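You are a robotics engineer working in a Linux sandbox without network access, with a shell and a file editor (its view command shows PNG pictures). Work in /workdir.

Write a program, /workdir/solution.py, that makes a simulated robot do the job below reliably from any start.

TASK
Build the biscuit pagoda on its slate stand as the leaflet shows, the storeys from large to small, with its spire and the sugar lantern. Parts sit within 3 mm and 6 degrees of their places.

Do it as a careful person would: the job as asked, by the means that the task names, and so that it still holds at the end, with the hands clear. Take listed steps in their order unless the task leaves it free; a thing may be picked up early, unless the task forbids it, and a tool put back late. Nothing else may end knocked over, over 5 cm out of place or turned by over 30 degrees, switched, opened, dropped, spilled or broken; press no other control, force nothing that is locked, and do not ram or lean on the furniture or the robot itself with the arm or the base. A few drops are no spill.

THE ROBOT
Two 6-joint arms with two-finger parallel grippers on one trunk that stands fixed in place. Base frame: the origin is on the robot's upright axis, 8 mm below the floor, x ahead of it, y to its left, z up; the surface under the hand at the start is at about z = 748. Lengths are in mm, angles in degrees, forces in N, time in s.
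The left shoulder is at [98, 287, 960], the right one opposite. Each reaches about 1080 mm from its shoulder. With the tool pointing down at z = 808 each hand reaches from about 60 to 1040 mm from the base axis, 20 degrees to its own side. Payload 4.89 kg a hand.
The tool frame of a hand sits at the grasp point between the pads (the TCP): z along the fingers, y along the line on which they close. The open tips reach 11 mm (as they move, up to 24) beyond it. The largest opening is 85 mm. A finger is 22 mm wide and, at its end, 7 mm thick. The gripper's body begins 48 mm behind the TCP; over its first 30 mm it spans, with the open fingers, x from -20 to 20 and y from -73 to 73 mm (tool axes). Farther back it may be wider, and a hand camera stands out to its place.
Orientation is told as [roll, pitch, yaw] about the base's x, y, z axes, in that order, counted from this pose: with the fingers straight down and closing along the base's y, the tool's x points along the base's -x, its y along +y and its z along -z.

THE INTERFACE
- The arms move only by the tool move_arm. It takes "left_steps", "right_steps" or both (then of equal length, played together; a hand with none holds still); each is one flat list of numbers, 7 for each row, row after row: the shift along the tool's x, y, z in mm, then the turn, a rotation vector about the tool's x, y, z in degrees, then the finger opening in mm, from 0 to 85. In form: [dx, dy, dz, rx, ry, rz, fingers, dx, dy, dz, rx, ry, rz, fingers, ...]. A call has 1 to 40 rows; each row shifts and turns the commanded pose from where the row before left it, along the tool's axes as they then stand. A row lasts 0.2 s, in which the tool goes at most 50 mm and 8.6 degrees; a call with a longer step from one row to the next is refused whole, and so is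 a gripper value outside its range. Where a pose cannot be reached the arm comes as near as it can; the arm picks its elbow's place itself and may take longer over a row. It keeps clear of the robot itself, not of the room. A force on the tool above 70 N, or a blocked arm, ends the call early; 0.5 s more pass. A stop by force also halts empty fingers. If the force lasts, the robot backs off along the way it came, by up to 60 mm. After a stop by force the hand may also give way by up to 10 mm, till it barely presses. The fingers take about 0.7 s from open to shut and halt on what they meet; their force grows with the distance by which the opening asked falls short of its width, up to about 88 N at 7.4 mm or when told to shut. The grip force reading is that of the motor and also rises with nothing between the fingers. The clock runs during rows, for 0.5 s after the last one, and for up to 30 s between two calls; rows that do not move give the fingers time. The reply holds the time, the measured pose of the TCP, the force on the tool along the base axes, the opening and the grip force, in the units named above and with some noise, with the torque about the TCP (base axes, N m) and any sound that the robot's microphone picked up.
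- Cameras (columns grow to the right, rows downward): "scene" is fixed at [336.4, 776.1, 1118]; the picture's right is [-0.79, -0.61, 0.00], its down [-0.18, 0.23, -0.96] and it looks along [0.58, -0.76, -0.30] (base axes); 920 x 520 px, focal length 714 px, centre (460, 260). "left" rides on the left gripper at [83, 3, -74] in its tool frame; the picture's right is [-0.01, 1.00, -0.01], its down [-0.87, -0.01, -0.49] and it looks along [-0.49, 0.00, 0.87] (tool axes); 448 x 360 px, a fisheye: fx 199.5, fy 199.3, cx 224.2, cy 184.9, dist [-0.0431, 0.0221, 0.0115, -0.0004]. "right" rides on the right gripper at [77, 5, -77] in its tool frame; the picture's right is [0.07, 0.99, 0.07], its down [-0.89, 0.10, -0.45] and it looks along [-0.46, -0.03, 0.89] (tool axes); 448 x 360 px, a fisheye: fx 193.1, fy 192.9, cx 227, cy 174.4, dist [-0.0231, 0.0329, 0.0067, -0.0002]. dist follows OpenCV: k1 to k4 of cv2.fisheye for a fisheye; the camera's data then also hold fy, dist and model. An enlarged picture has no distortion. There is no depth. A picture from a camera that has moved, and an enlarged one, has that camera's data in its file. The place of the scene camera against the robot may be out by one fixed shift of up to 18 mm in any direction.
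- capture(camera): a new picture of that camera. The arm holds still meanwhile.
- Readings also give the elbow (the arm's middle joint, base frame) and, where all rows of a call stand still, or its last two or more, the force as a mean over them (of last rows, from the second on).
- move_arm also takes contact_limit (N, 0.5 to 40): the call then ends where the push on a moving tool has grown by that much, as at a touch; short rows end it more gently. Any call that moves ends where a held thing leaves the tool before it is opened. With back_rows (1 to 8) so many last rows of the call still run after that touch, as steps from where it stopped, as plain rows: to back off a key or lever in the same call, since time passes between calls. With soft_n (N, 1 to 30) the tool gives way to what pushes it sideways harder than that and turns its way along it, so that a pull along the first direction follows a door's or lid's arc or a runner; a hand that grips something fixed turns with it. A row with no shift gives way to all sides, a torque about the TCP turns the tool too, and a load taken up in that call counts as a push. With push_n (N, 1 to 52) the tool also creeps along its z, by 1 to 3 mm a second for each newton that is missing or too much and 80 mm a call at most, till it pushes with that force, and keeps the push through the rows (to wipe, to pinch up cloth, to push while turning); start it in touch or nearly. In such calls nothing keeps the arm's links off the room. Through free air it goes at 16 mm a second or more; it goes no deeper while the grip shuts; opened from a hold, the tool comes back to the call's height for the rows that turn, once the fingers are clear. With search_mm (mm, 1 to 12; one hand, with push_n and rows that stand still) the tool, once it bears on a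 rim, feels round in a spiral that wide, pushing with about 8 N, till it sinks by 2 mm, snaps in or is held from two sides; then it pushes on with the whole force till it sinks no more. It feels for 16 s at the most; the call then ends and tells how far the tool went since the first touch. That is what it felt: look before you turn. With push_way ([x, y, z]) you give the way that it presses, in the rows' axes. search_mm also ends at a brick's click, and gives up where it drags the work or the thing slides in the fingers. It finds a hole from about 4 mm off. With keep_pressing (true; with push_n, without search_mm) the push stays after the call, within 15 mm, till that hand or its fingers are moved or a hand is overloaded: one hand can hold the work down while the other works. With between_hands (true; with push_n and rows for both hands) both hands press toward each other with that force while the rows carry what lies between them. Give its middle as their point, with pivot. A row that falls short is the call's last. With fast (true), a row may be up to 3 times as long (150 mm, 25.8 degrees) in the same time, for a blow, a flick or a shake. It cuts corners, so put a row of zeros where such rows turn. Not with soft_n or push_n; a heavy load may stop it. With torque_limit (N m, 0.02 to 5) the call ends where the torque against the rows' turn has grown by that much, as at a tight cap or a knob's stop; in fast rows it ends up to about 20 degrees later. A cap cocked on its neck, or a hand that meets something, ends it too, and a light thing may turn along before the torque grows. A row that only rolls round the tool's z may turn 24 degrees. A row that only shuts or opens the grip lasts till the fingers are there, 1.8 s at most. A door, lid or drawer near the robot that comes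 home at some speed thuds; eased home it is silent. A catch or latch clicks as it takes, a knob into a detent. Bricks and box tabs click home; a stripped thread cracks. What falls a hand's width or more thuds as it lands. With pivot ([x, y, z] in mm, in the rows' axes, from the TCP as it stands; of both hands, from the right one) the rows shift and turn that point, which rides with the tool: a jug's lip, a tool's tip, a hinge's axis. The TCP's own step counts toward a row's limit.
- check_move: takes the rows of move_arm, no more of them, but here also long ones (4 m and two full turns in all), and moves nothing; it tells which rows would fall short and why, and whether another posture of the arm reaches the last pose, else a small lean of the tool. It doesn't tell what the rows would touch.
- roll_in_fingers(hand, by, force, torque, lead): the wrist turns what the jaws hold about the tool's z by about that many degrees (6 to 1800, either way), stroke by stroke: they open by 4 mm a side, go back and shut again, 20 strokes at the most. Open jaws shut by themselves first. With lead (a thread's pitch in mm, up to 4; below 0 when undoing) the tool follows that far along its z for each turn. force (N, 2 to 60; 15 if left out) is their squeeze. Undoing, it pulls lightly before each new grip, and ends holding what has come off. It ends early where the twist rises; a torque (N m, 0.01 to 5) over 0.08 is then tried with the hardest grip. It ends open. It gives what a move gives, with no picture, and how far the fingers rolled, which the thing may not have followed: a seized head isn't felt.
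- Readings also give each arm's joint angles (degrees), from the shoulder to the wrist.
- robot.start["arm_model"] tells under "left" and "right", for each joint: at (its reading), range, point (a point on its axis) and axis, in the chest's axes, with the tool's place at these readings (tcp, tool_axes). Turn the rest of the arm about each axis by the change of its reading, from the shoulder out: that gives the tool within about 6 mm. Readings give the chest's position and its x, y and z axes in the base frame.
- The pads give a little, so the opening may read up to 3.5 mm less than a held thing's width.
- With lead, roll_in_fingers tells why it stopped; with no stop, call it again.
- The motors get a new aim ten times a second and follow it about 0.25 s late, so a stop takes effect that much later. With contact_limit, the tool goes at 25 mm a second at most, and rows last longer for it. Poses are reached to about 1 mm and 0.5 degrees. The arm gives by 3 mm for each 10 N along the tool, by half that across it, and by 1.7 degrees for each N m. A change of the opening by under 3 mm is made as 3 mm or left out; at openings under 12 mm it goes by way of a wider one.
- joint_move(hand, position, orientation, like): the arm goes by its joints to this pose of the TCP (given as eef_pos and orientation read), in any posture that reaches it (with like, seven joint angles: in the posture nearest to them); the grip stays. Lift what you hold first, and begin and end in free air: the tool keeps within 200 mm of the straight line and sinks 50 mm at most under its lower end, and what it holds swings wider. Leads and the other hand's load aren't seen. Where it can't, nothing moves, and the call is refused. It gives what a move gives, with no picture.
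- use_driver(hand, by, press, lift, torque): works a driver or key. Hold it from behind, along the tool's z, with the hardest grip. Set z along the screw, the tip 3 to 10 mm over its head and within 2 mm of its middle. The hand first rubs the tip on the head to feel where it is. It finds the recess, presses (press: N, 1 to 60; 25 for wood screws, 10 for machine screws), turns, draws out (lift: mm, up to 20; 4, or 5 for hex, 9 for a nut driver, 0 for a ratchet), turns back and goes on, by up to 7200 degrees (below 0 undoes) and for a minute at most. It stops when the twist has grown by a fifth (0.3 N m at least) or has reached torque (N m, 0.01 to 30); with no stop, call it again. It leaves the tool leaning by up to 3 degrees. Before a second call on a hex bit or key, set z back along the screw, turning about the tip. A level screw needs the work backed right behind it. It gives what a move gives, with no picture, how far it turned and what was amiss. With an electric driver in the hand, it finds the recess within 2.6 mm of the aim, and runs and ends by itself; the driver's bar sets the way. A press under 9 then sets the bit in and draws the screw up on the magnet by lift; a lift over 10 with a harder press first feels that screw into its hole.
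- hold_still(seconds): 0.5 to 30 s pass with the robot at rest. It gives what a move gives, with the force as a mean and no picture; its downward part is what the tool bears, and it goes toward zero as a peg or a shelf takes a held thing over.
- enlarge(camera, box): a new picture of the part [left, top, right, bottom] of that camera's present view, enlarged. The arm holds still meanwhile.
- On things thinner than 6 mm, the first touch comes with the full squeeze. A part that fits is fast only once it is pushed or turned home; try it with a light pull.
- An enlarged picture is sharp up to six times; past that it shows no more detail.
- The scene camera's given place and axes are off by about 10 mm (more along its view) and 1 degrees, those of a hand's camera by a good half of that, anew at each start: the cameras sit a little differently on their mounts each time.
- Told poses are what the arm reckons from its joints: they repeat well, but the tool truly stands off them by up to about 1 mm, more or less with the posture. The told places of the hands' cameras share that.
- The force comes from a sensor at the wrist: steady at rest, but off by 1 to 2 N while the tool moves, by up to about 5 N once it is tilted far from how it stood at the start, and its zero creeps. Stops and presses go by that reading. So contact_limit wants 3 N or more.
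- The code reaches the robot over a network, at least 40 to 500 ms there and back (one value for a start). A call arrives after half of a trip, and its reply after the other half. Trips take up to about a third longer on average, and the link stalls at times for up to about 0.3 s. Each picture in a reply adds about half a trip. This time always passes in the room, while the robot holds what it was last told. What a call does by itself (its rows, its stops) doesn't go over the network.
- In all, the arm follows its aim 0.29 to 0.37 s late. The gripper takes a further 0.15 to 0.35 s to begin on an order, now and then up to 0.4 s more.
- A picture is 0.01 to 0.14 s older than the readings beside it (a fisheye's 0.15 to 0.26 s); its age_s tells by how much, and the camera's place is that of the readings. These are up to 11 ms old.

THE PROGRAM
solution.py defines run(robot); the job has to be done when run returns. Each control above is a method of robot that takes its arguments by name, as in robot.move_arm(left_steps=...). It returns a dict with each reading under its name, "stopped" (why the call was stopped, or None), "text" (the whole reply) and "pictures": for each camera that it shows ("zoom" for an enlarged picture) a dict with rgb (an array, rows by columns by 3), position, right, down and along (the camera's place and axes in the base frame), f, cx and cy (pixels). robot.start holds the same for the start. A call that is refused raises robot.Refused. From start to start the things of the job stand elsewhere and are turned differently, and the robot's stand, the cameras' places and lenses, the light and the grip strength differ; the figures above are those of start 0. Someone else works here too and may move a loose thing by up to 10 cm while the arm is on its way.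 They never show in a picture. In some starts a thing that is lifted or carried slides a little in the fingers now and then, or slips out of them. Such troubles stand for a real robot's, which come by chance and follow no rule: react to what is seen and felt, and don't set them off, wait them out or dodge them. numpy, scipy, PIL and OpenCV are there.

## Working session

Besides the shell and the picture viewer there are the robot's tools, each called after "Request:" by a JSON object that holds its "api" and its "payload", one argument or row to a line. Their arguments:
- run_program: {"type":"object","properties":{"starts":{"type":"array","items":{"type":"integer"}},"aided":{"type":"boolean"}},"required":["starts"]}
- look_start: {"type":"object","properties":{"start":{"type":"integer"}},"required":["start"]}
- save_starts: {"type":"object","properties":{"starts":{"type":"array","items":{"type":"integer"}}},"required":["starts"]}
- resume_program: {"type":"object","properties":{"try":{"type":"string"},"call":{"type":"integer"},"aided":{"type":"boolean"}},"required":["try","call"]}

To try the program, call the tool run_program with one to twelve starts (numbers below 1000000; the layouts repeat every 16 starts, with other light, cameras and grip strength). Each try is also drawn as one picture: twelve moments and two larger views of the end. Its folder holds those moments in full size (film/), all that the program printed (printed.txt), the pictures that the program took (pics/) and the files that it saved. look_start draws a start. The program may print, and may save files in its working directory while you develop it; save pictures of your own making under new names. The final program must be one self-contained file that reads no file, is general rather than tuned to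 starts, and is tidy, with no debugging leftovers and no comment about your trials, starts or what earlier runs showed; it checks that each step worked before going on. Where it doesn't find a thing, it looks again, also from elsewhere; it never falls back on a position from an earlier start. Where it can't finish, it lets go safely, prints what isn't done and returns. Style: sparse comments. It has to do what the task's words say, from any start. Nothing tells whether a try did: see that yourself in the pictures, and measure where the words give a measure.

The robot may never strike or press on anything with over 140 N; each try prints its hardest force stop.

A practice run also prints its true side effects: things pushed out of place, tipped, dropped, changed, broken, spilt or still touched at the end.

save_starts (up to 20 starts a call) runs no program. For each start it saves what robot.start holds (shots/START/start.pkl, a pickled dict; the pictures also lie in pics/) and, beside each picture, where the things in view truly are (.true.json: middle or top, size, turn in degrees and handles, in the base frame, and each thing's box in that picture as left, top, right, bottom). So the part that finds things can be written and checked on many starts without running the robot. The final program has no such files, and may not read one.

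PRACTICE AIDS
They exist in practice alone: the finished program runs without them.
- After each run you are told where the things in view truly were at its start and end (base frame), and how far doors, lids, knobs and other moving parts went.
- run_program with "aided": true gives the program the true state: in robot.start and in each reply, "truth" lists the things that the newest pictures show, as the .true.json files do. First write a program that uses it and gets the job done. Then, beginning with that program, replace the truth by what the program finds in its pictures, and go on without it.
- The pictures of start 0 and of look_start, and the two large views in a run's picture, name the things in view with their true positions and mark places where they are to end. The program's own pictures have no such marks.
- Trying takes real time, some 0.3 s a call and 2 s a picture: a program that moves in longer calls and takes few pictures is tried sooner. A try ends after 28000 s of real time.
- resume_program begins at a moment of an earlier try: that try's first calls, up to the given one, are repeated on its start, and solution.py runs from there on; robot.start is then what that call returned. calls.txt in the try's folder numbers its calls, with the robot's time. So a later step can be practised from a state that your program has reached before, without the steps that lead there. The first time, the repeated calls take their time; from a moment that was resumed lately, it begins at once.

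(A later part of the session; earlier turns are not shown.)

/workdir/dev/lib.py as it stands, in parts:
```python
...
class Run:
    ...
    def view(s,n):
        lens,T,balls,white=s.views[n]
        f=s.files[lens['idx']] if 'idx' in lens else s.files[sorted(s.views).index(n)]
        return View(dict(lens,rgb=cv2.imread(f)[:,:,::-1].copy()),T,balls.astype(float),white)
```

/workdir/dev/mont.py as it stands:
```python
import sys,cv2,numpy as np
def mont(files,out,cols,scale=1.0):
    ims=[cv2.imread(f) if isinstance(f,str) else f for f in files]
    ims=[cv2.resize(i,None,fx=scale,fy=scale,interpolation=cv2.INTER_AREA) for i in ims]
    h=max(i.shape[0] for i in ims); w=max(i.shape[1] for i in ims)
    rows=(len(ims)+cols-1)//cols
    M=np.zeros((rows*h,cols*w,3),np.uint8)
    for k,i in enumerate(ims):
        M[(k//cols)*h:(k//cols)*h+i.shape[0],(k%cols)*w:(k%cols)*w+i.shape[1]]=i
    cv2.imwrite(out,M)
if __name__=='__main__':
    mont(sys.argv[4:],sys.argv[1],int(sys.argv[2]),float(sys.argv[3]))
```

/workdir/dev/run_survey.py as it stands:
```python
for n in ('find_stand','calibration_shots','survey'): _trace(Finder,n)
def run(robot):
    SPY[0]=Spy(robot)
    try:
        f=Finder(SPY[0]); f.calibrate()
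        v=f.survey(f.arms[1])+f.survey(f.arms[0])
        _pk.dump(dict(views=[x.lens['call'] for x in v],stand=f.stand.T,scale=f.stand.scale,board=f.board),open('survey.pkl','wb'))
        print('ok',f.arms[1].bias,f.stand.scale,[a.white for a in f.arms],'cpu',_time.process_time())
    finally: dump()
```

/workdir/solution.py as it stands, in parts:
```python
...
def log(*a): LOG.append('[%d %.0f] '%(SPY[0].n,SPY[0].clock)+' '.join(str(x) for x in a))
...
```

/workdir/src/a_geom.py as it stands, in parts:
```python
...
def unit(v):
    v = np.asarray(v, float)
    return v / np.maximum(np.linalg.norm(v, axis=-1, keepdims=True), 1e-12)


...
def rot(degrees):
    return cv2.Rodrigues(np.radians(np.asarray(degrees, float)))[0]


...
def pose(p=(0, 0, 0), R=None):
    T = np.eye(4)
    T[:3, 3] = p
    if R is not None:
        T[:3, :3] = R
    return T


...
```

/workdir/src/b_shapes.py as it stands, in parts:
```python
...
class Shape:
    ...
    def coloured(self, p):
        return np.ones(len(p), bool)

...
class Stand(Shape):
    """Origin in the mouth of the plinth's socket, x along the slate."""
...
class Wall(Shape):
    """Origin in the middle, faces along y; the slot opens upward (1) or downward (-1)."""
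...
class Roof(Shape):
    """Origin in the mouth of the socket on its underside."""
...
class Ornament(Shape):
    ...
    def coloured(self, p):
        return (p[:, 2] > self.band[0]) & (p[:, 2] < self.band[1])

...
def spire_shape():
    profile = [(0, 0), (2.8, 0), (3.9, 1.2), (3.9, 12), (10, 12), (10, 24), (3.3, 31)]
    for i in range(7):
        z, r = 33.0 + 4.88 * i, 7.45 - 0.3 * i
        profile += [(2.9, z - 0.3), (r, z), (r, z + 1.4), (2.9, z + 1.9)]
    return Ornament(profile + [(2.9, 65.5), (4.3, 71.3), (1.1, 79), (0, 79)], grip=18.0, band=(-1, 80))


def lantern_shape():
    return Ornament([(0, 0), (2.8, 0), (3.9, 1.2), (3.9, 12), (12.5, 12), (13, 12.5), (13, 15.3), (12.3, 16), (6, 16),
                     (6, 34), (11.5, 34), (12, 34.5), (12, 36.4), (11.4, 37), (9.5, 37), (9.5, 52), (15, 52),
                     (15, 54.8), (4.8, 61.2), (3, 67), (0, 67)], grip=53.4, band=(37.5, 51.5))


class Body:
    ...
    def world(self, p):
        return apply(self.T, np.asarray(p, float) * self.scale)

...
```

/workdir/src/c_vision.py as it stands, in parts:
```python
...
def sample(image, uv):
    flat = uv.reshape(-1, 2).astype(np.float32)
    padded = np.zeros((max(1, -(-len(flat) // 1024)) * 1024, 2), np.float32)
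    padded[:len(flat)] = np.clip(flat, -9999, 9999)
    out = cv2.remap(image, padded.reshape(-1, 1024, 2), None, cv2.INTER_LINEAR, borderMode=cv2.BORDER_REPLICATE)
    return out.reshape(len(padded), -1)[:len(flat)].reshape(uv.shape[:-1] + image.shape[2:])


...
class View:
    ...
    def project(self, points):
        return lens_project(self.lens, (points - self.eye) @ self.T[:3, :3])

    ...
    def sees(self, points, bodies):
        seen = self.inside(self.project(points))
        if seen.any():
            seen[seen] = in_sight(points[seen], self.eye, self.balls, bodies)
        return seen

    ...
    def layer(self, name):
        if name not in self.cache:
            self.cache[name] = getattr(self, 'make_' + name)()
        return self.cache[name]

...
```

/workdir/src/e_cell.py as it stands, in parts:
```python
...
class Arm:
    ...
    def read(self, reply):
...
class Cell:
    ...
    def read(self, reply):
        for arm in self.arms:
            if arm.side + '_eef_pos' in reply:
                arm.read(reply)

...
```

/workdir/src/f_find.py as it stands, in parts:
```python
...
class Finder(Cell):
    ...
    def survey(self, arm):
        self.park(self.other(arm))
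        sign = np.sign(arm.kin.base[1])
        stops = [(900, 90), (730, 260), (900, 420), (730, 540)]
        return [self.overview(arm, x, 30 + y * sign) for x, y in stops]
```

View /workdir/pics/m1.png

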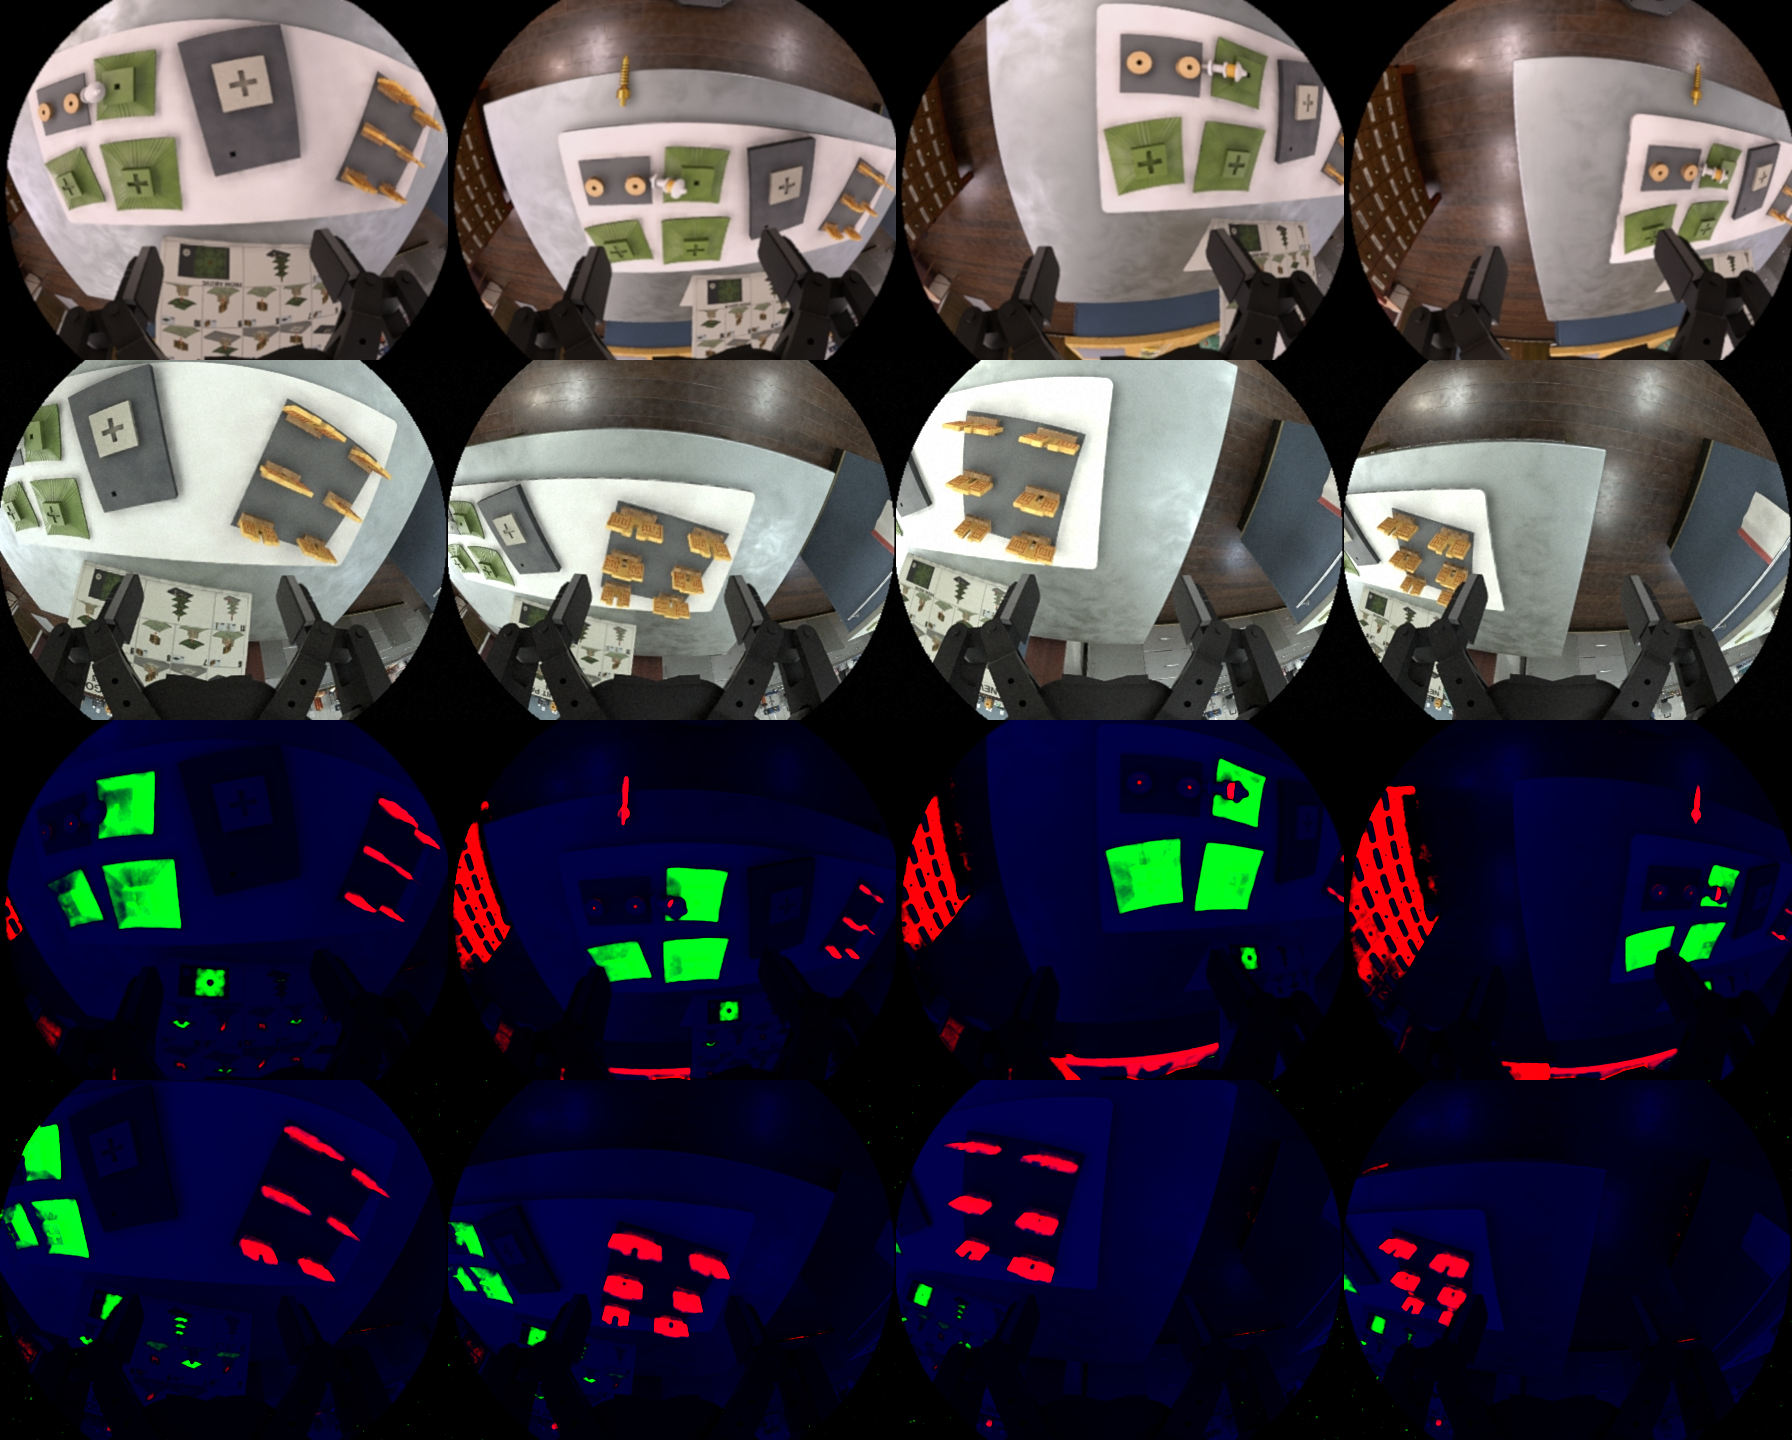

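```bash
cd /workdir && cat src/*.py dev/wrap.py dev/run_survey.py > solution.py
```

```text
(no output)
```

Request:
{"api": "run_program", "payload": {
  "starts": [1,2,3,7,11,14],
  "aided": true
}}

```text
start 1: the program ran to its end; ended at 162 s after 78 calls; force stops 0; side effects: none; picture: runs/007_start1/film.png
truly, at the start (base frame, mm): slate pagoda stand middle [817.0, 89.0, 760.0], turned 14.0 degrees; large wall biscuit middle [968.0, 378.0, 783.0], turned -118.0 degrees; large chocolate roof middle [917.0, -101.0, 761.0], turned 89.0 degrees; large wall biscuit middle [743.0, 353.0, 783.0], turned -118.0 degrees; middle wall biscuit middle [826.0, 309.0, 783.0], turned -118.0 degrees; small wall biscuit middle [908.0, 265.0, 783.0], turned -118.0 degrees; middle chocolate roof middle [908.0, -236.0, 761.0], turned -91.0 degrees; small wall biscuit middle [886.0, 422.0, 783.0], turned -118.0 degrees; small chocolate roof middle [766.0, -76.0, 761.0], turned 164.0 degrees; middle wall biscuit middle [804.0, 466.0, 783.0], turned -118.0 degrees; gilded chocolate spire middle [1022.0, -221.0, 776.0], turned 101.0 degrees; sugar lantern middle [816.0, -272.0, 781.0], turned 112.0 degrees; ornament holder middle [764.0, -238.0, 757.0], turned -91.0 degrees; white prep board middle [849.0, 92.0, 743.0], turned -91.0 degrees
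truly, at the end (base frame, mm): slate pagoda stand middle [817.0, 89.0, 760.0], turned 14.0 degrees; large wall biscuit middle [968.0, 378.0, 783.0], turned -118.0 degrees; large chocolate roof middle [917.0, -101.0, 761.0], turned 89.0 degrees; large wall biscuit middle [743.0, 353.0, 783.0], turned -118.0 degrees; middle wall biscuit middle [826.0, 309.0, 783.0], turned -118.0 degrees; small wall biscuit middle [908.0, 265.0, 783.0], turned -118.0 degrees; middle chocolate roof middle [908.0, -236.0, 761.0], turned -91.0 degrees; small wall biscuit middle [886.0, 422.0, 783.0], turned -118.0 degrees; small chocolate roof middle [766.0, -76.0, 761.0], turned 164.0 degrees; middle wall biscuit middle [804.0, 466.0, 783.0], turned -118.0 degrees; gilded chocolate spire middle [1022.0, -221.0, 776.0], turned 101.0 degrees; sugar lantern middle [816.0, -272.0, 781.0], turned 112.0 degrees; biscuit holder middle [856.0, 366.0, 755.0], turned 62.0 degrees; ornament holder middle [764.0, -238.0, 757.0], turned -91.0 degrees
ok [-1.26 -0.38 -0.76] 0.9816171803823152 [array([1.06, 1.  , 0.84], dtype=float32), array([1.06, 1.  , 0.85], dtype=float32)] cpu 5.658414519

start 2: the program ran to its end; ended at 146 s after 78 calls; force stops 0; side effects: none; picture: runs/007_start2/film.png
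truly, at the start (base frame, mm): slate pagoda stand middle [904.0, 81.0, 758.0], turned -16.0 degrees; large wall biscuit middle [934.0, 183.0, 780.0], turned 156.0 degrees; large chocolate roof middle [938.0, -187.0, 759.0], turned -108.0 degrees; large wall biscuit middle [897.0, 394.0, 780.0], turned 156.0 degrees; middle wall biscuit middle [860.0, 314.0, 780.0], turned 156.0 degrees; small wall biscuit middle [824.0, 233.0, 780.0], turned -25.0 degrees; middle chocolate roof middle [920.0, -325.0, 759.0], turned -108.0 degrees; small wall biscuit middle [970.0, 264.0, 780.0], turned 156.0 degrees; small chocolate roof middle [776.0, -180.0, 759.0], turned -102.0 degrees; middle wall biscuit middle [1007.0, 344.0, 780.0], turned 156.0 degrees; gilded chocolate spire middle [628.0, -326.0, 743.0], turned 80.0 degrees; sugar lantern middle [780.0, -471.0, 766.0], turned 38.0 degrees; ornament holder middle [777.0, -303.0, 755.0], turned -95.0 degrees; biscuit holder middle [915.0, 289.0, 754.0], turned -24.0 degrees
truly, at the end (base frame, mm): slate pagoda stand middle [904.0, 81.0, 758.0], turned -16.0 degrees; large wall biscuit middle [934.0, 183.0, 780.0], turned 156.0 degrees; large chocolate roof middle [938.0, -187.0, 759.0], turned -108.0 degrees; large wall biscuit middle [897.0, 394.0, 780.0], turned 156.0 degrees; middle wall biscuit middle [860.0, 314.0, 780.0], turned 156.0 degrees; small wall biscuit middle [824.0, 233.0, 780.0], turned -25.0 degrees; middle chocolate roof middle [920.0, -325.0, 759.0], turned -108.0 degrees; small wall biscuit middle [970.0, 264.0, 780.0], turned 156.0 degrees; small chocolate roof middle [776.0, -180.0, 759.0], turned -102.0 degrees; middle wall biscuit middle [1007.0, 344.0, 780.0], turned 156.0 degrees; gilded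 chocolate spire middle [628.0, -326.0, 743.0], turned 80.0 degrees; sugar lantern middle [780.0, -471.0, 766.0], turned 38.0 degrees; ornament holder middle [777.0, -303.0, 755.0], turned -95.0 degrees; biscuit holder middle [915.0, 289.0, 754.0], turned -24.0 degrees
ok [0.58 0.09 0.37] 0.9351394163426268 [array([1.05, 1.  , 0.84], dtype=float32), array([1.  , 1.  , 0.84], dtype=float32)] cpu 5.989189217

start 3: the program ran to its end; ended at 133 s after 78 calls; force stops 0; side effects: none; picture: runs/007_start3/film.png
truly, at the start (base frame, mm): slate pagoda stand middle [812.0, 184.0, 760.0], turned -80.0 degrees; large wall biscuit middle [870.0, 567.0, 782.0], turned -61.0 degrees; large chocolate roof middle [925.0, -3.0, 761.0], turned -96.0 degrees; large wall biscuit middle [773.0, 370.0, 782.0], turned -61.0 degrees; middle wall biscuit middle [852.0, 414.0, 782.0], turned -61.0 degrees; small wall biscuit middle [931.0, 459.0, 782.0], turned -61.0 degrees; middle chocolate roof middle [924.0, -145.0, 761.0], turned 179.0 degrees; small wall biscuit middle [791.0, 523.0, 782.0], turned -61.0 degrees; small chocolate roof middle [774.0, 3.0, 761.0], turned 102.0 degrees; middle wall biscuit middle [712.0, 478.0, 782.0], turned -61.0 degrees; gilded chocolate spire middle [824.0, -201.0, 786.0], turned -76.0 degrees; sugar lantern middle [748.0, -198.0, 784.0], turned -40.0 degrees; ornament holder middle [772.0, -143.0, 757.0], turned 38.0 degrees; biscuit holder middle [822.0, 469.0, 755.0], turned 119.0 degrees; white prep board middle [835.0, 193.0, 743.0], turned -88.0 degrees
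truly, at the end (base frame, mm): slate pagoda stand middle [812.0, 184.0, 760.0], turned -80.0 degrees; large wall biscuit middle [870.0, 567.0, 782.0], turned -61.0 degrees; large chocolate roof middle [925.0, -3.0, 761.0], turned -96.0 degrees; large wall biscuit middle [773.0, 370.0, 782.0], turned -61.0 degrees; middle wall biscuit middle [852.0, 414.0, 782.0], turned -61.0 degrees; small wall biscuit middle [931.0, 459.0, 782.0], turned -61.0 degrees; middle chocolate roof middle [924.0, -145.0, 761.0], turned 179.0 degrees; small wall biscuit middle [791.0, 523.0, 782.0], turned -61.0 degrees; small chocolate roof middle [774.0, 3.0, 761.0], turned 102.0 degrees; middle wall biscuit middle [712.0, 478.0, 782.0], turned -61.0 degrees; gilded chocolate spire middle [824.0, -201.0, 786.0], turned -76.0 degrees; sugar lantern middle [748.0, -198.0, 784.0], turned -40.0 degrees; biscuit holder middle [822.0, 469.0, 755.0], turned 119.0 degrees; ornament holder middle [772.0, -143.0, 757.0], turned 38.0 degrees
ok [-0.19  0.18 -1.23] 0.9585692989995174 [array([1.12, 1.  , 0.94], dtype=float32), array([1.17, 1.  , 0.93], dtype=float32)] cpu 5.484281099

start 7: the program ran to its end; ended at 150 s after 78 calls; force stops 0; side effects: none; picture: runs/007_start7/film.png
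truly, at the start (base frame, mm): slate pagoda stand middle [765.0, 137.0, 772.0], turned 105.0 degrees; large wall biscuit middle [901.0, 459.0, 794.0], turned -91.0 degrees; large chocolate roof middle [919.0, -57.0, 773.0], turned -87.0 degrees; large wall biscuit middle [718.0, 339.0, 794.0], turned -91.0 degrees; middle wall biscuit middle [808.0, 337.0, 794.0], turned -91.0 degrees; small wall biscuit middle [898.0, 335.0, 794.0], turned -91.0 degrees; middle chocolate roof middle [935.0, -207.0, 773.0], turned -86.0 degrees; small wall biscuit middle [811.0, 461.0, 794.0], turned -91.0 degrees; small chocolate roof middle [782.0, -75.0, 773.0], turned 75.0 degrees; middle wall biscuit middle [721.0, 462.0, 794.0], turned -91.0 degrees; gilded chocolate spire middle [775.0, -367.0, 757.0], turned -68.0 degrees; sugar lantern middle [711.0, -253.0, 792.0], turned 81.0 degrees; ornament holder middle [797.0, -207.0, 769.0], turned -86.0 degrees; biscuit holder middle [810.0, 399.0, 767.0], turned 89.0 degrees
truly, at the end (base frame, mm): slate pagoda stand middle [765.0, 137.0, 772.0], turned 105.0 degrees; large wall biscuit middle [901.0, 459.0, 794.0], turned -91.0 degrees; large chocolate roof middle [919.0, -57.0, 773.0], turned -87.0 degrees; large wall biscuit middle [718.0, 339.0, 794.0], turned -91.0 degrees; middle wall biscuit middle [808.0, 337.0, 794.0], turned -91.0 degrees; small wall biscuit middle [898.0, 335.0, 794.0], turned -91.0 degrees; middle chocolate roof middle [935.0, -207.0, 773.0], turned -86.0 degrees; small wall biscuit middle [811.0, 461.0, 794.0], turned -91.0 degrees; small chocolate roof middle [782.0, -75.0, 773.0], turned 75.0 degrees; middle wall biscuit middle [721.0, 462.0, 794.0], turned -91.0 degrees; gilded chocolate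 spire middle [775.0, -367.0, 757.0], turned -68.0 degrees; sugar lantern middle [711.0, -253.0, 792.0], turned 81.0 degrees; biscuit holder middle [810.0, 399.0, 767.0], turned 89.0 degrees; ornament holder middle [797.0, -207.0, 769.0], turned -86.0 degrees
ok [0.05 0.99 0.78] 0.9516724368069025 [array([1.01, 1.  , 0.83], dtype=float32), array([0.99, 1.  , 0.82], dtype=float32)] cpu 5.69634453

start 11: the program ran to its end; ended at 135 s after 78 calls; force stops 0; side effects: none; picture: runs/007_start11/film.png
truly, at the start (base frame, mm): slate pagoda stand middle [794.0, 67.0, 770.0], turned -171.0 degrees; large wall biscuit middle [781.0, 382.0, 793.0], turned 6.0 degrees; large chocolate roof middle [930.0, -164.0, 771.0], turned -177.0 degrees; large wall biscuit middle [930.0, 209.0, 793.0], turned 6.0 degrees; middle wall biscuit middle [919.0, 302.0, 793.0], turned 6.0 degrees; small wall biscuit middle [909.0, 396.0, 793.0], turned 6.0 degrees; middle chocolate roof middle [916.0, -324.0, 771.0], turned -87.0 degrees; small wall biscuit middle [792.0, 288.0, 793.0], turned 6.0 degrees; small chocolate roof middle [784.0, -171.0, 771.0], turned 154.0 degrees; middle wall biscuit middle [802.0, 195.0, 793.0], turned 6.0 degrees; gilded chocolate spire middle [773.0, -400.0, 797.0], turned 71.0 degrees; sugar lantern middle [642.0, -222.0, 760.0], turned 89.0 degrees; biscuit holder middle [856.0, 295.0, 765.0], turned -174.0 degrees; ornament holder middle [773.0, -333.0, 766.0], turned -92.0 degrees
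truly, at the end (base frame, mm): slate pagoda stand middle [794.0, 67.0, 770.0], turned -171.0 degrees; large wall biscuit middle [781.0, 382.0, 793.0], turned 6.0 degrees; large chocolate roof middle [930.0, -164.0, 771.0], turned -177.0 degrees; large wall biscuit middle [930.0, 209.0, 793.0], turned 6.0 degrees; middle wall biscuit middle [919.0, 302.0, 793.0], turned 6.0 degrees; small wall biscuit middle [909.0, 396.0, 793.0], turned 6.0 degrees; middle chocolate roof middle [916.0, -324.0, 771.0], turned -87.0 degrees; small wall biscuit middle [792.0, 288.0, 793.0], turned 6.0 degrees; small chocolate roof middle [784.0, -171.0, 771.0], turned 154.0 degrees; middle wall biscuit middle [802.0, 195.0, 793.0], turned 6.0 degrees; gilded chocolate spire middle [773.0, -400.0, 797.0], turned 71.0 degrees; sugar lantern middle [642.0, -222.0, 760.0], turned 89.0 degrees; ornament holder middle [773.0, -333.0, 766.0], turned -92.0 degrees; biscuit holder middle [856.0, 295.0, 765.0], turned -174.0 degrees
ok [-1.37  0.64 -1.01] 0.9909646608257265 [array([1.06, 1.  , 0.92], dtype=float32), array([1.  , 1.  , 0.96], dtype=float32)] cpu 6.06867001

start 14: the program ran to its end; ended at 133 s after 78 calls; force stops 0; side effects: none; picture: runs/007_start14/film.png
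truly, at the start (base frame, mm): slate pagoda stand middle [732.0, 31.0, 769.0], turned -151.0 degrees; large wall biscuit middle [752.0, 282.0, 790.0], turned 76.0 degrees; large chocolate roof middle [936.0, -159.0, 769.0], turned 178.0 degrees; large wall biscuit middle [956.0, 358.0, 790.0], turned 76.0 degrees; middle wall biscuit middle [869.0, 380.0, 790.0], turned 77.0 degrees; small wall biscuit middle [782.0, 401.0, 790.0], turned 76.0 degrees; middle chocolate roof middle [935.0, -293.0, 769.0], turned 86.0 degrees; small wall biscuit middle [840.0, 260.0, 790.0], turned 76.0 degrees; small chocolate roof middle [761.0, -153.0, 769.0], turned -66.0 degrees; middle wall biscuit middle [927.0, 239.0, 790.0], turned 76.0 degrees; gilded chocolate spire middle [631.0, -215.0, 753.0], turned -117.0 degrees; sugar lantern middle [610.0, -259.0, 758.0], turned -88.0 degrees; ornament holder middle [778.0, -299.0, 765.0], turned -89.0 degrees
truly, at the end (base frame, mm): slate pagoda stand middle [732.0, 31.0, 769.0], turned -151.0 degrees; large wall biscuit middle [752.0, 282.0, 790.0], turned 76.0 degrees; large chocolate roof middle [936.0, -159.0, 769.0], turned 178.0 degrees; large wall biscuit middle [956.0, 358.0, 790.0], turned 76.0 degrees; middle wall biscuit middle [869.0, 380.0, 790.0], turned 77.0 degrees; small wall biscuit middle [782.0, 401.0, 790.0], turned 76.0 degrees; middle chocolate roof middle [935.0, -293.0, 769.0], turned 86.0 degrees; small wall biscuit middle [840.0, 260.0, 790.0], turned 76.0 degrees; small chocolate roof middle [761.0, -153.0, 769.0], turned -66.0 degrees; middle wall biscuit middle [927.0, 239.0, 790.0], turned 76.0 degrees; gilded chocolate spire middle [631.0, -215.0, 753.0], turned -117.0 degrees; sugar lantern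 middle [610.0, -259.0, 758.0], turned -88.0 degrees; biscuit holder middle [854.0, 320.0, 764.0], turned -104.0 degrees; ornament holder middle [778.0, -299.0, 765.0], turned -89.0 degrees
ok [-0.63  0.15  0.53] 0.9505467130889375 [array([1.08, 1.  , 0.93], dtype=float32), array([1.  , 1.  , 0.97], dtype=float32)] cpu 5.578311039
```

```bash
cd /workdir && cat > dev/t2.py <<'E'
exec(open('/workdir/dev/lib.py').read())
ims=[]
for d in sorted(glob.glob('/workdir/runs/00[67]*')):
    r=Run(d); S=pickle.load(open(r.d+'/survey.pkl','rb'))
    for k in (1,5):
        v=r.view(S['views'][k]); ims.append(v.rgb[20:290,:,::-1].copy())
        m=np.dstack([v.rgb.mean(2)*0.3,v.layer('green')*255,v.layer('amber')*255]).astype(np.uint8); ims.append(m[20:290])
mont(ims,'/workdir/pics/m1.png',4,0.9)
E
python dev/t2.py
```

```text
(no output)
```

View /workdir/pics/m1.png

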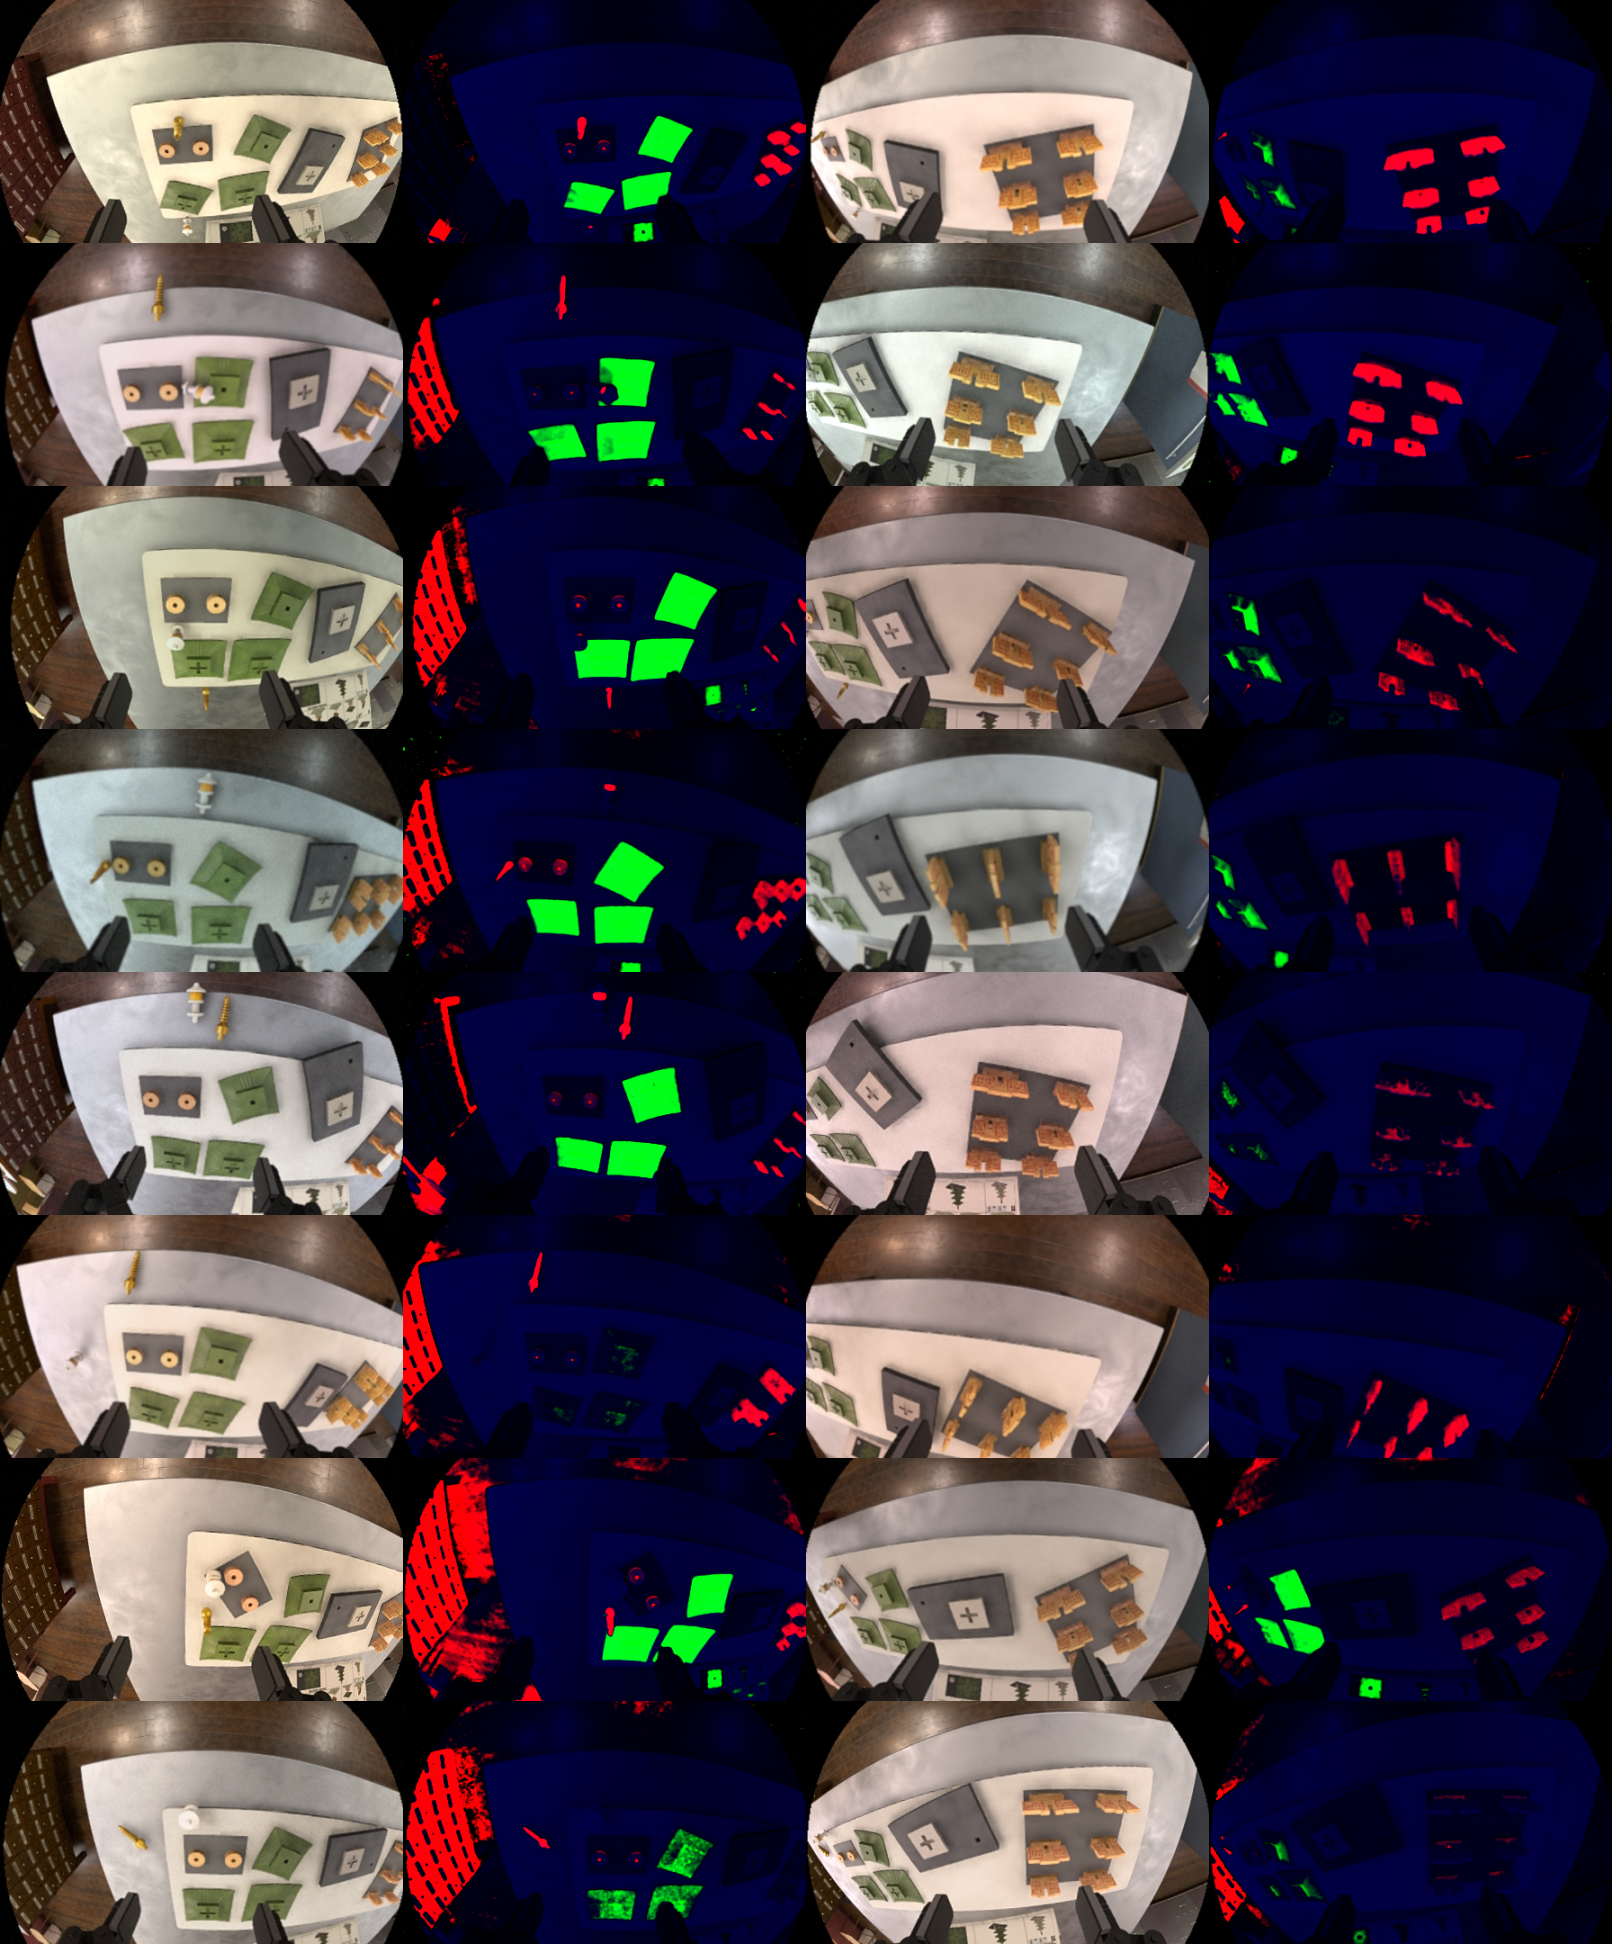

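```bash
cd /workdir && cat > dev/t3.py <<'E'
exec(open('/workdir/dev/lib.py').read())
import matplotlib; matplotlib.use('Agg'); import matplotlib.pyplot as plt
E
python dev/t3.py; python - <<'E'
import pickle,glob
for d in sorted(glob.glob('/workdir/runs/00[67]*')):
    D=pickle.load(open(d+'/rec.pkl','rb')); seen={}
    for n,v in D['views'].items():
        for t in v[0]['truth'] or []:
            if 'spire' in t['name'] or 'lantern' in t['name']: seen.setdefault(t['name'],[]).append((tuple(t['centre']),t['yaw'],t['tilt']))
    print(d[-10:],{k[-6:]:(v[0],v[-1]) for k,v in seen.items()})
E
```

```text
06_start13 {' spire': (((748.0, -250.0, 795.0), -16.0, 0), ((748.0, -250.0, 795.0), -16.0, 0)), 'antern': (((1050.0, -249.0, 790.0), 10.0, 0), ((1050.0, -249.0, 790.0), 10.0, 0))}
006_start8 {' spire': (((608.0, -280.0, 750.0), -96.0, 98), ((608.0, -280.0, 750.0), -96.0, 98)), 'antern': (((766.0, -233.0, 778.0), 2.0, 50), ((766.0, -233.0, 778.0), 2.0, 50))}
007_start1 {' spire': (((1022.0, -221.0, 776.0), 101.0, 0), ((1022.0, -221.0, 776.0), 101.0, 0)), 'antern': (((816.0, -272.0, 781.0), 112.0, 0), ((816.0, -272.0, 781.0), 112.0, 0))}
07_start11 {' spire': (((773.0, -400.0, 797.0), 71.0, 0), ((773.0, -400.0, 797.0), 71.0, 0)), 'antern': (((642.0, -222.0, 760.0), 89.0, 87), ((642.0, -222.0, 760.0), 89.0, 87))}
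07_start14 {' spire': (((631.0, -215.0, 753.0), -117.0, 96), ((631.0, -215.0, 753.0), -117.0, 96)), 'antern': (((610.0, -259.0, 758.0), -88.0, 87), ((610.0, -259.0, 758.0), -88.0, 87))}
007_start2 {' spire': (((628.0, -326.0, 743.0), 80.0, 96), ((628.0, -326.0, 743.0), 80.0, 96)), 'antern': (((780.0, -471.0, 766.0), 38.0, 0), ((780.0, -471.0, 766.0), 38.0, 0))}
007_start3 {' spire': (((824.0, -201.0, 786.0), -76.0, 0), ((824.0, -201.0, 786.0), -76.0, 0)), 'antern': (((748.0, -198.0, 784.0), -40.0, 0), ((748.0, -198.0, 784.0), -40.0, 0))}
007_start7 {' spire': (((775.0, -367.0, 757.0), -68.0, 96), ((775.0, -367.0, 757.0), -68.0, 96)), 'antern': (((711.0, -253.0, 792.0), 81.0, 0), ((711.0, -253.0, 792.0), 81.0, 0))}Traceback (most recent call last):
  File "/workdir/dev/t3.py", line 2, in <module>
    import matplotlib; matplotlib.use('Agg'); import matplotlib.pyplot as plt
    ^^^^^^^^^^^^^^^^^
ModuleNotFoundError: No module named 'matplotlib'
```

```bash
cd /workdir && cat >> dev/lib.py <<'E'
SH={}
def shape_of(name,tilt=0):
    k=(name,tilt>90 if 'wall' in name else 0)
    if k not in SH:
        i=['large','middle','small'].index(name.split()[0]) if name.split()[0] in('large','middle','small') else 0
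        SH[k]=Wall((44,38,32)[i],5-i,-1 if tilt>90 else 1) if 'wall' in name else Roof((66,58,50)[i],i==2) if 'roof' in name else spire_shape() if 'spire' in name else lantern_shape() if 'lantern' in name else Stand() if 'slate' in name else None
    return SH[k]
def true_bodies(truth,s):
    out=[]
    for t in truth:
        sh=shape_of(t['name'],t['tilt'])
        if sh is None: continue
        R=rot(Z*t['yaw'])
        if 'wall' not in t['name']: R=R@rot(X*t['tilt'])
        out.append(Body(t['name']+(' dn' if t['tilt']>170 else ''),sh,pose(np.array(t['centre'])-R@sh.middle*s,R),s))
    return out
def all_truth(r):
    seen={}
    for n in sorted(r.views):
        for t in r.views[n][0]['truth'] or []: seen[t['name'],t['tilt']>170]=t
    return list(seen.values())
E
cat > dev/t3.py <<'E'
exec(open('/workdir/dev/lib.py').read())
def white(v):
    c=v.layer('smooth')[::4,::4].reshape(-1,3); c=c[(c.max(1)<250)&(c.min(1)>25)]
    L=np.log(c+10); ch=np.c_[L[:,0]-L[:,1],L[:,1]-L[:,2]]
    pale=(np.abs(ch.sum(1))<0.35)&(np.abs(ch).max(1)<0.25)
    c,ch=c[pale],ch[pale]
    return np.median(ch[c[:,1]>np.median(c[:,1])],axis=0)
ims=[]
for d in sorted(glob.glob('/workdir/runs/00[67]*')):
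    r=Run(d); S=pickle.load(open(r.d+'/survey.pkl','rb')); tr=all_truth(r); B=true_bodies(tr,S['scale'])
    im=np.full((440,400,3),255,np.uint8)
    P=lambda a,b:(int(130+a*300),int(380-b*300))
    for t in np.arange(-0.4,1.3,0.2):
        cv2.line(im,P(t,-1),P(t,2),(200,200,200) if abs(t)>.01 else (0,0,0)); cv2.line(im,P(-1,t),P(2,t),(200,200,200) if abs(t)>.01 else (0,0,0))
    for n in S['views']:
        v=r.view(n); v.white=np.ones(3,np.float32); w=white(v); red,yel=v.layer('chroma')
        sets=[]
        for b in B:
            sh=b.shape
            if not sh.colour or (isinstance(sh,Ornament) and b.T[2,2]<0.9): continue
            k=sh.coloured(sh.skin)
            if isinstance(sh,Wall): k=(sh.skin[:,2]>-15)&(sh.figure(sh.skin[:,0],sh.skin[:,2])<-3)
            p=b.world(sh.skin[k]); nn=sh.normals[k]@b.T[:3,:3].T
            p=p[(unit(v.eye-p)*nn).sum(1)>0.4]; p=p[v.sees(p,B)] if len(p) else p
            sets.append((p,(0,160,0) if 'roof' in b.name else (0,0,255) if 'wall' in b.name else (0,200,220) if 'spire' in b.name else (255,0,255)))
            if isinstance(sh,Wall):
                p=b.world([(x,y,-21) for x in (-20,-10,10,20) for y in (-8,8)]); sets.append((p[v.sees(p,B)],(255,100,0)))
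        for p,c in sets:
            if not len(p): continue
            p=p[np.random.permutation(len(p))[:25]]; uv=v.project(p)
            for a,b in zip(sample(red,uv)-w[0],sample(yel,uv)-w[1]): cv2.circle(im,P(a,b),1,c,-1)
        cv2.circle(im,P(*w),3,(0,0,0),-1)
    cv2.putText(im,d[-7:],(4,16),0,0.55,(0,0,255),2)
    ims.append(im)
mont(ims,'/workdir/pics/m1.png',4)
E
python dev/t3.py
```

```text
(no output)
```

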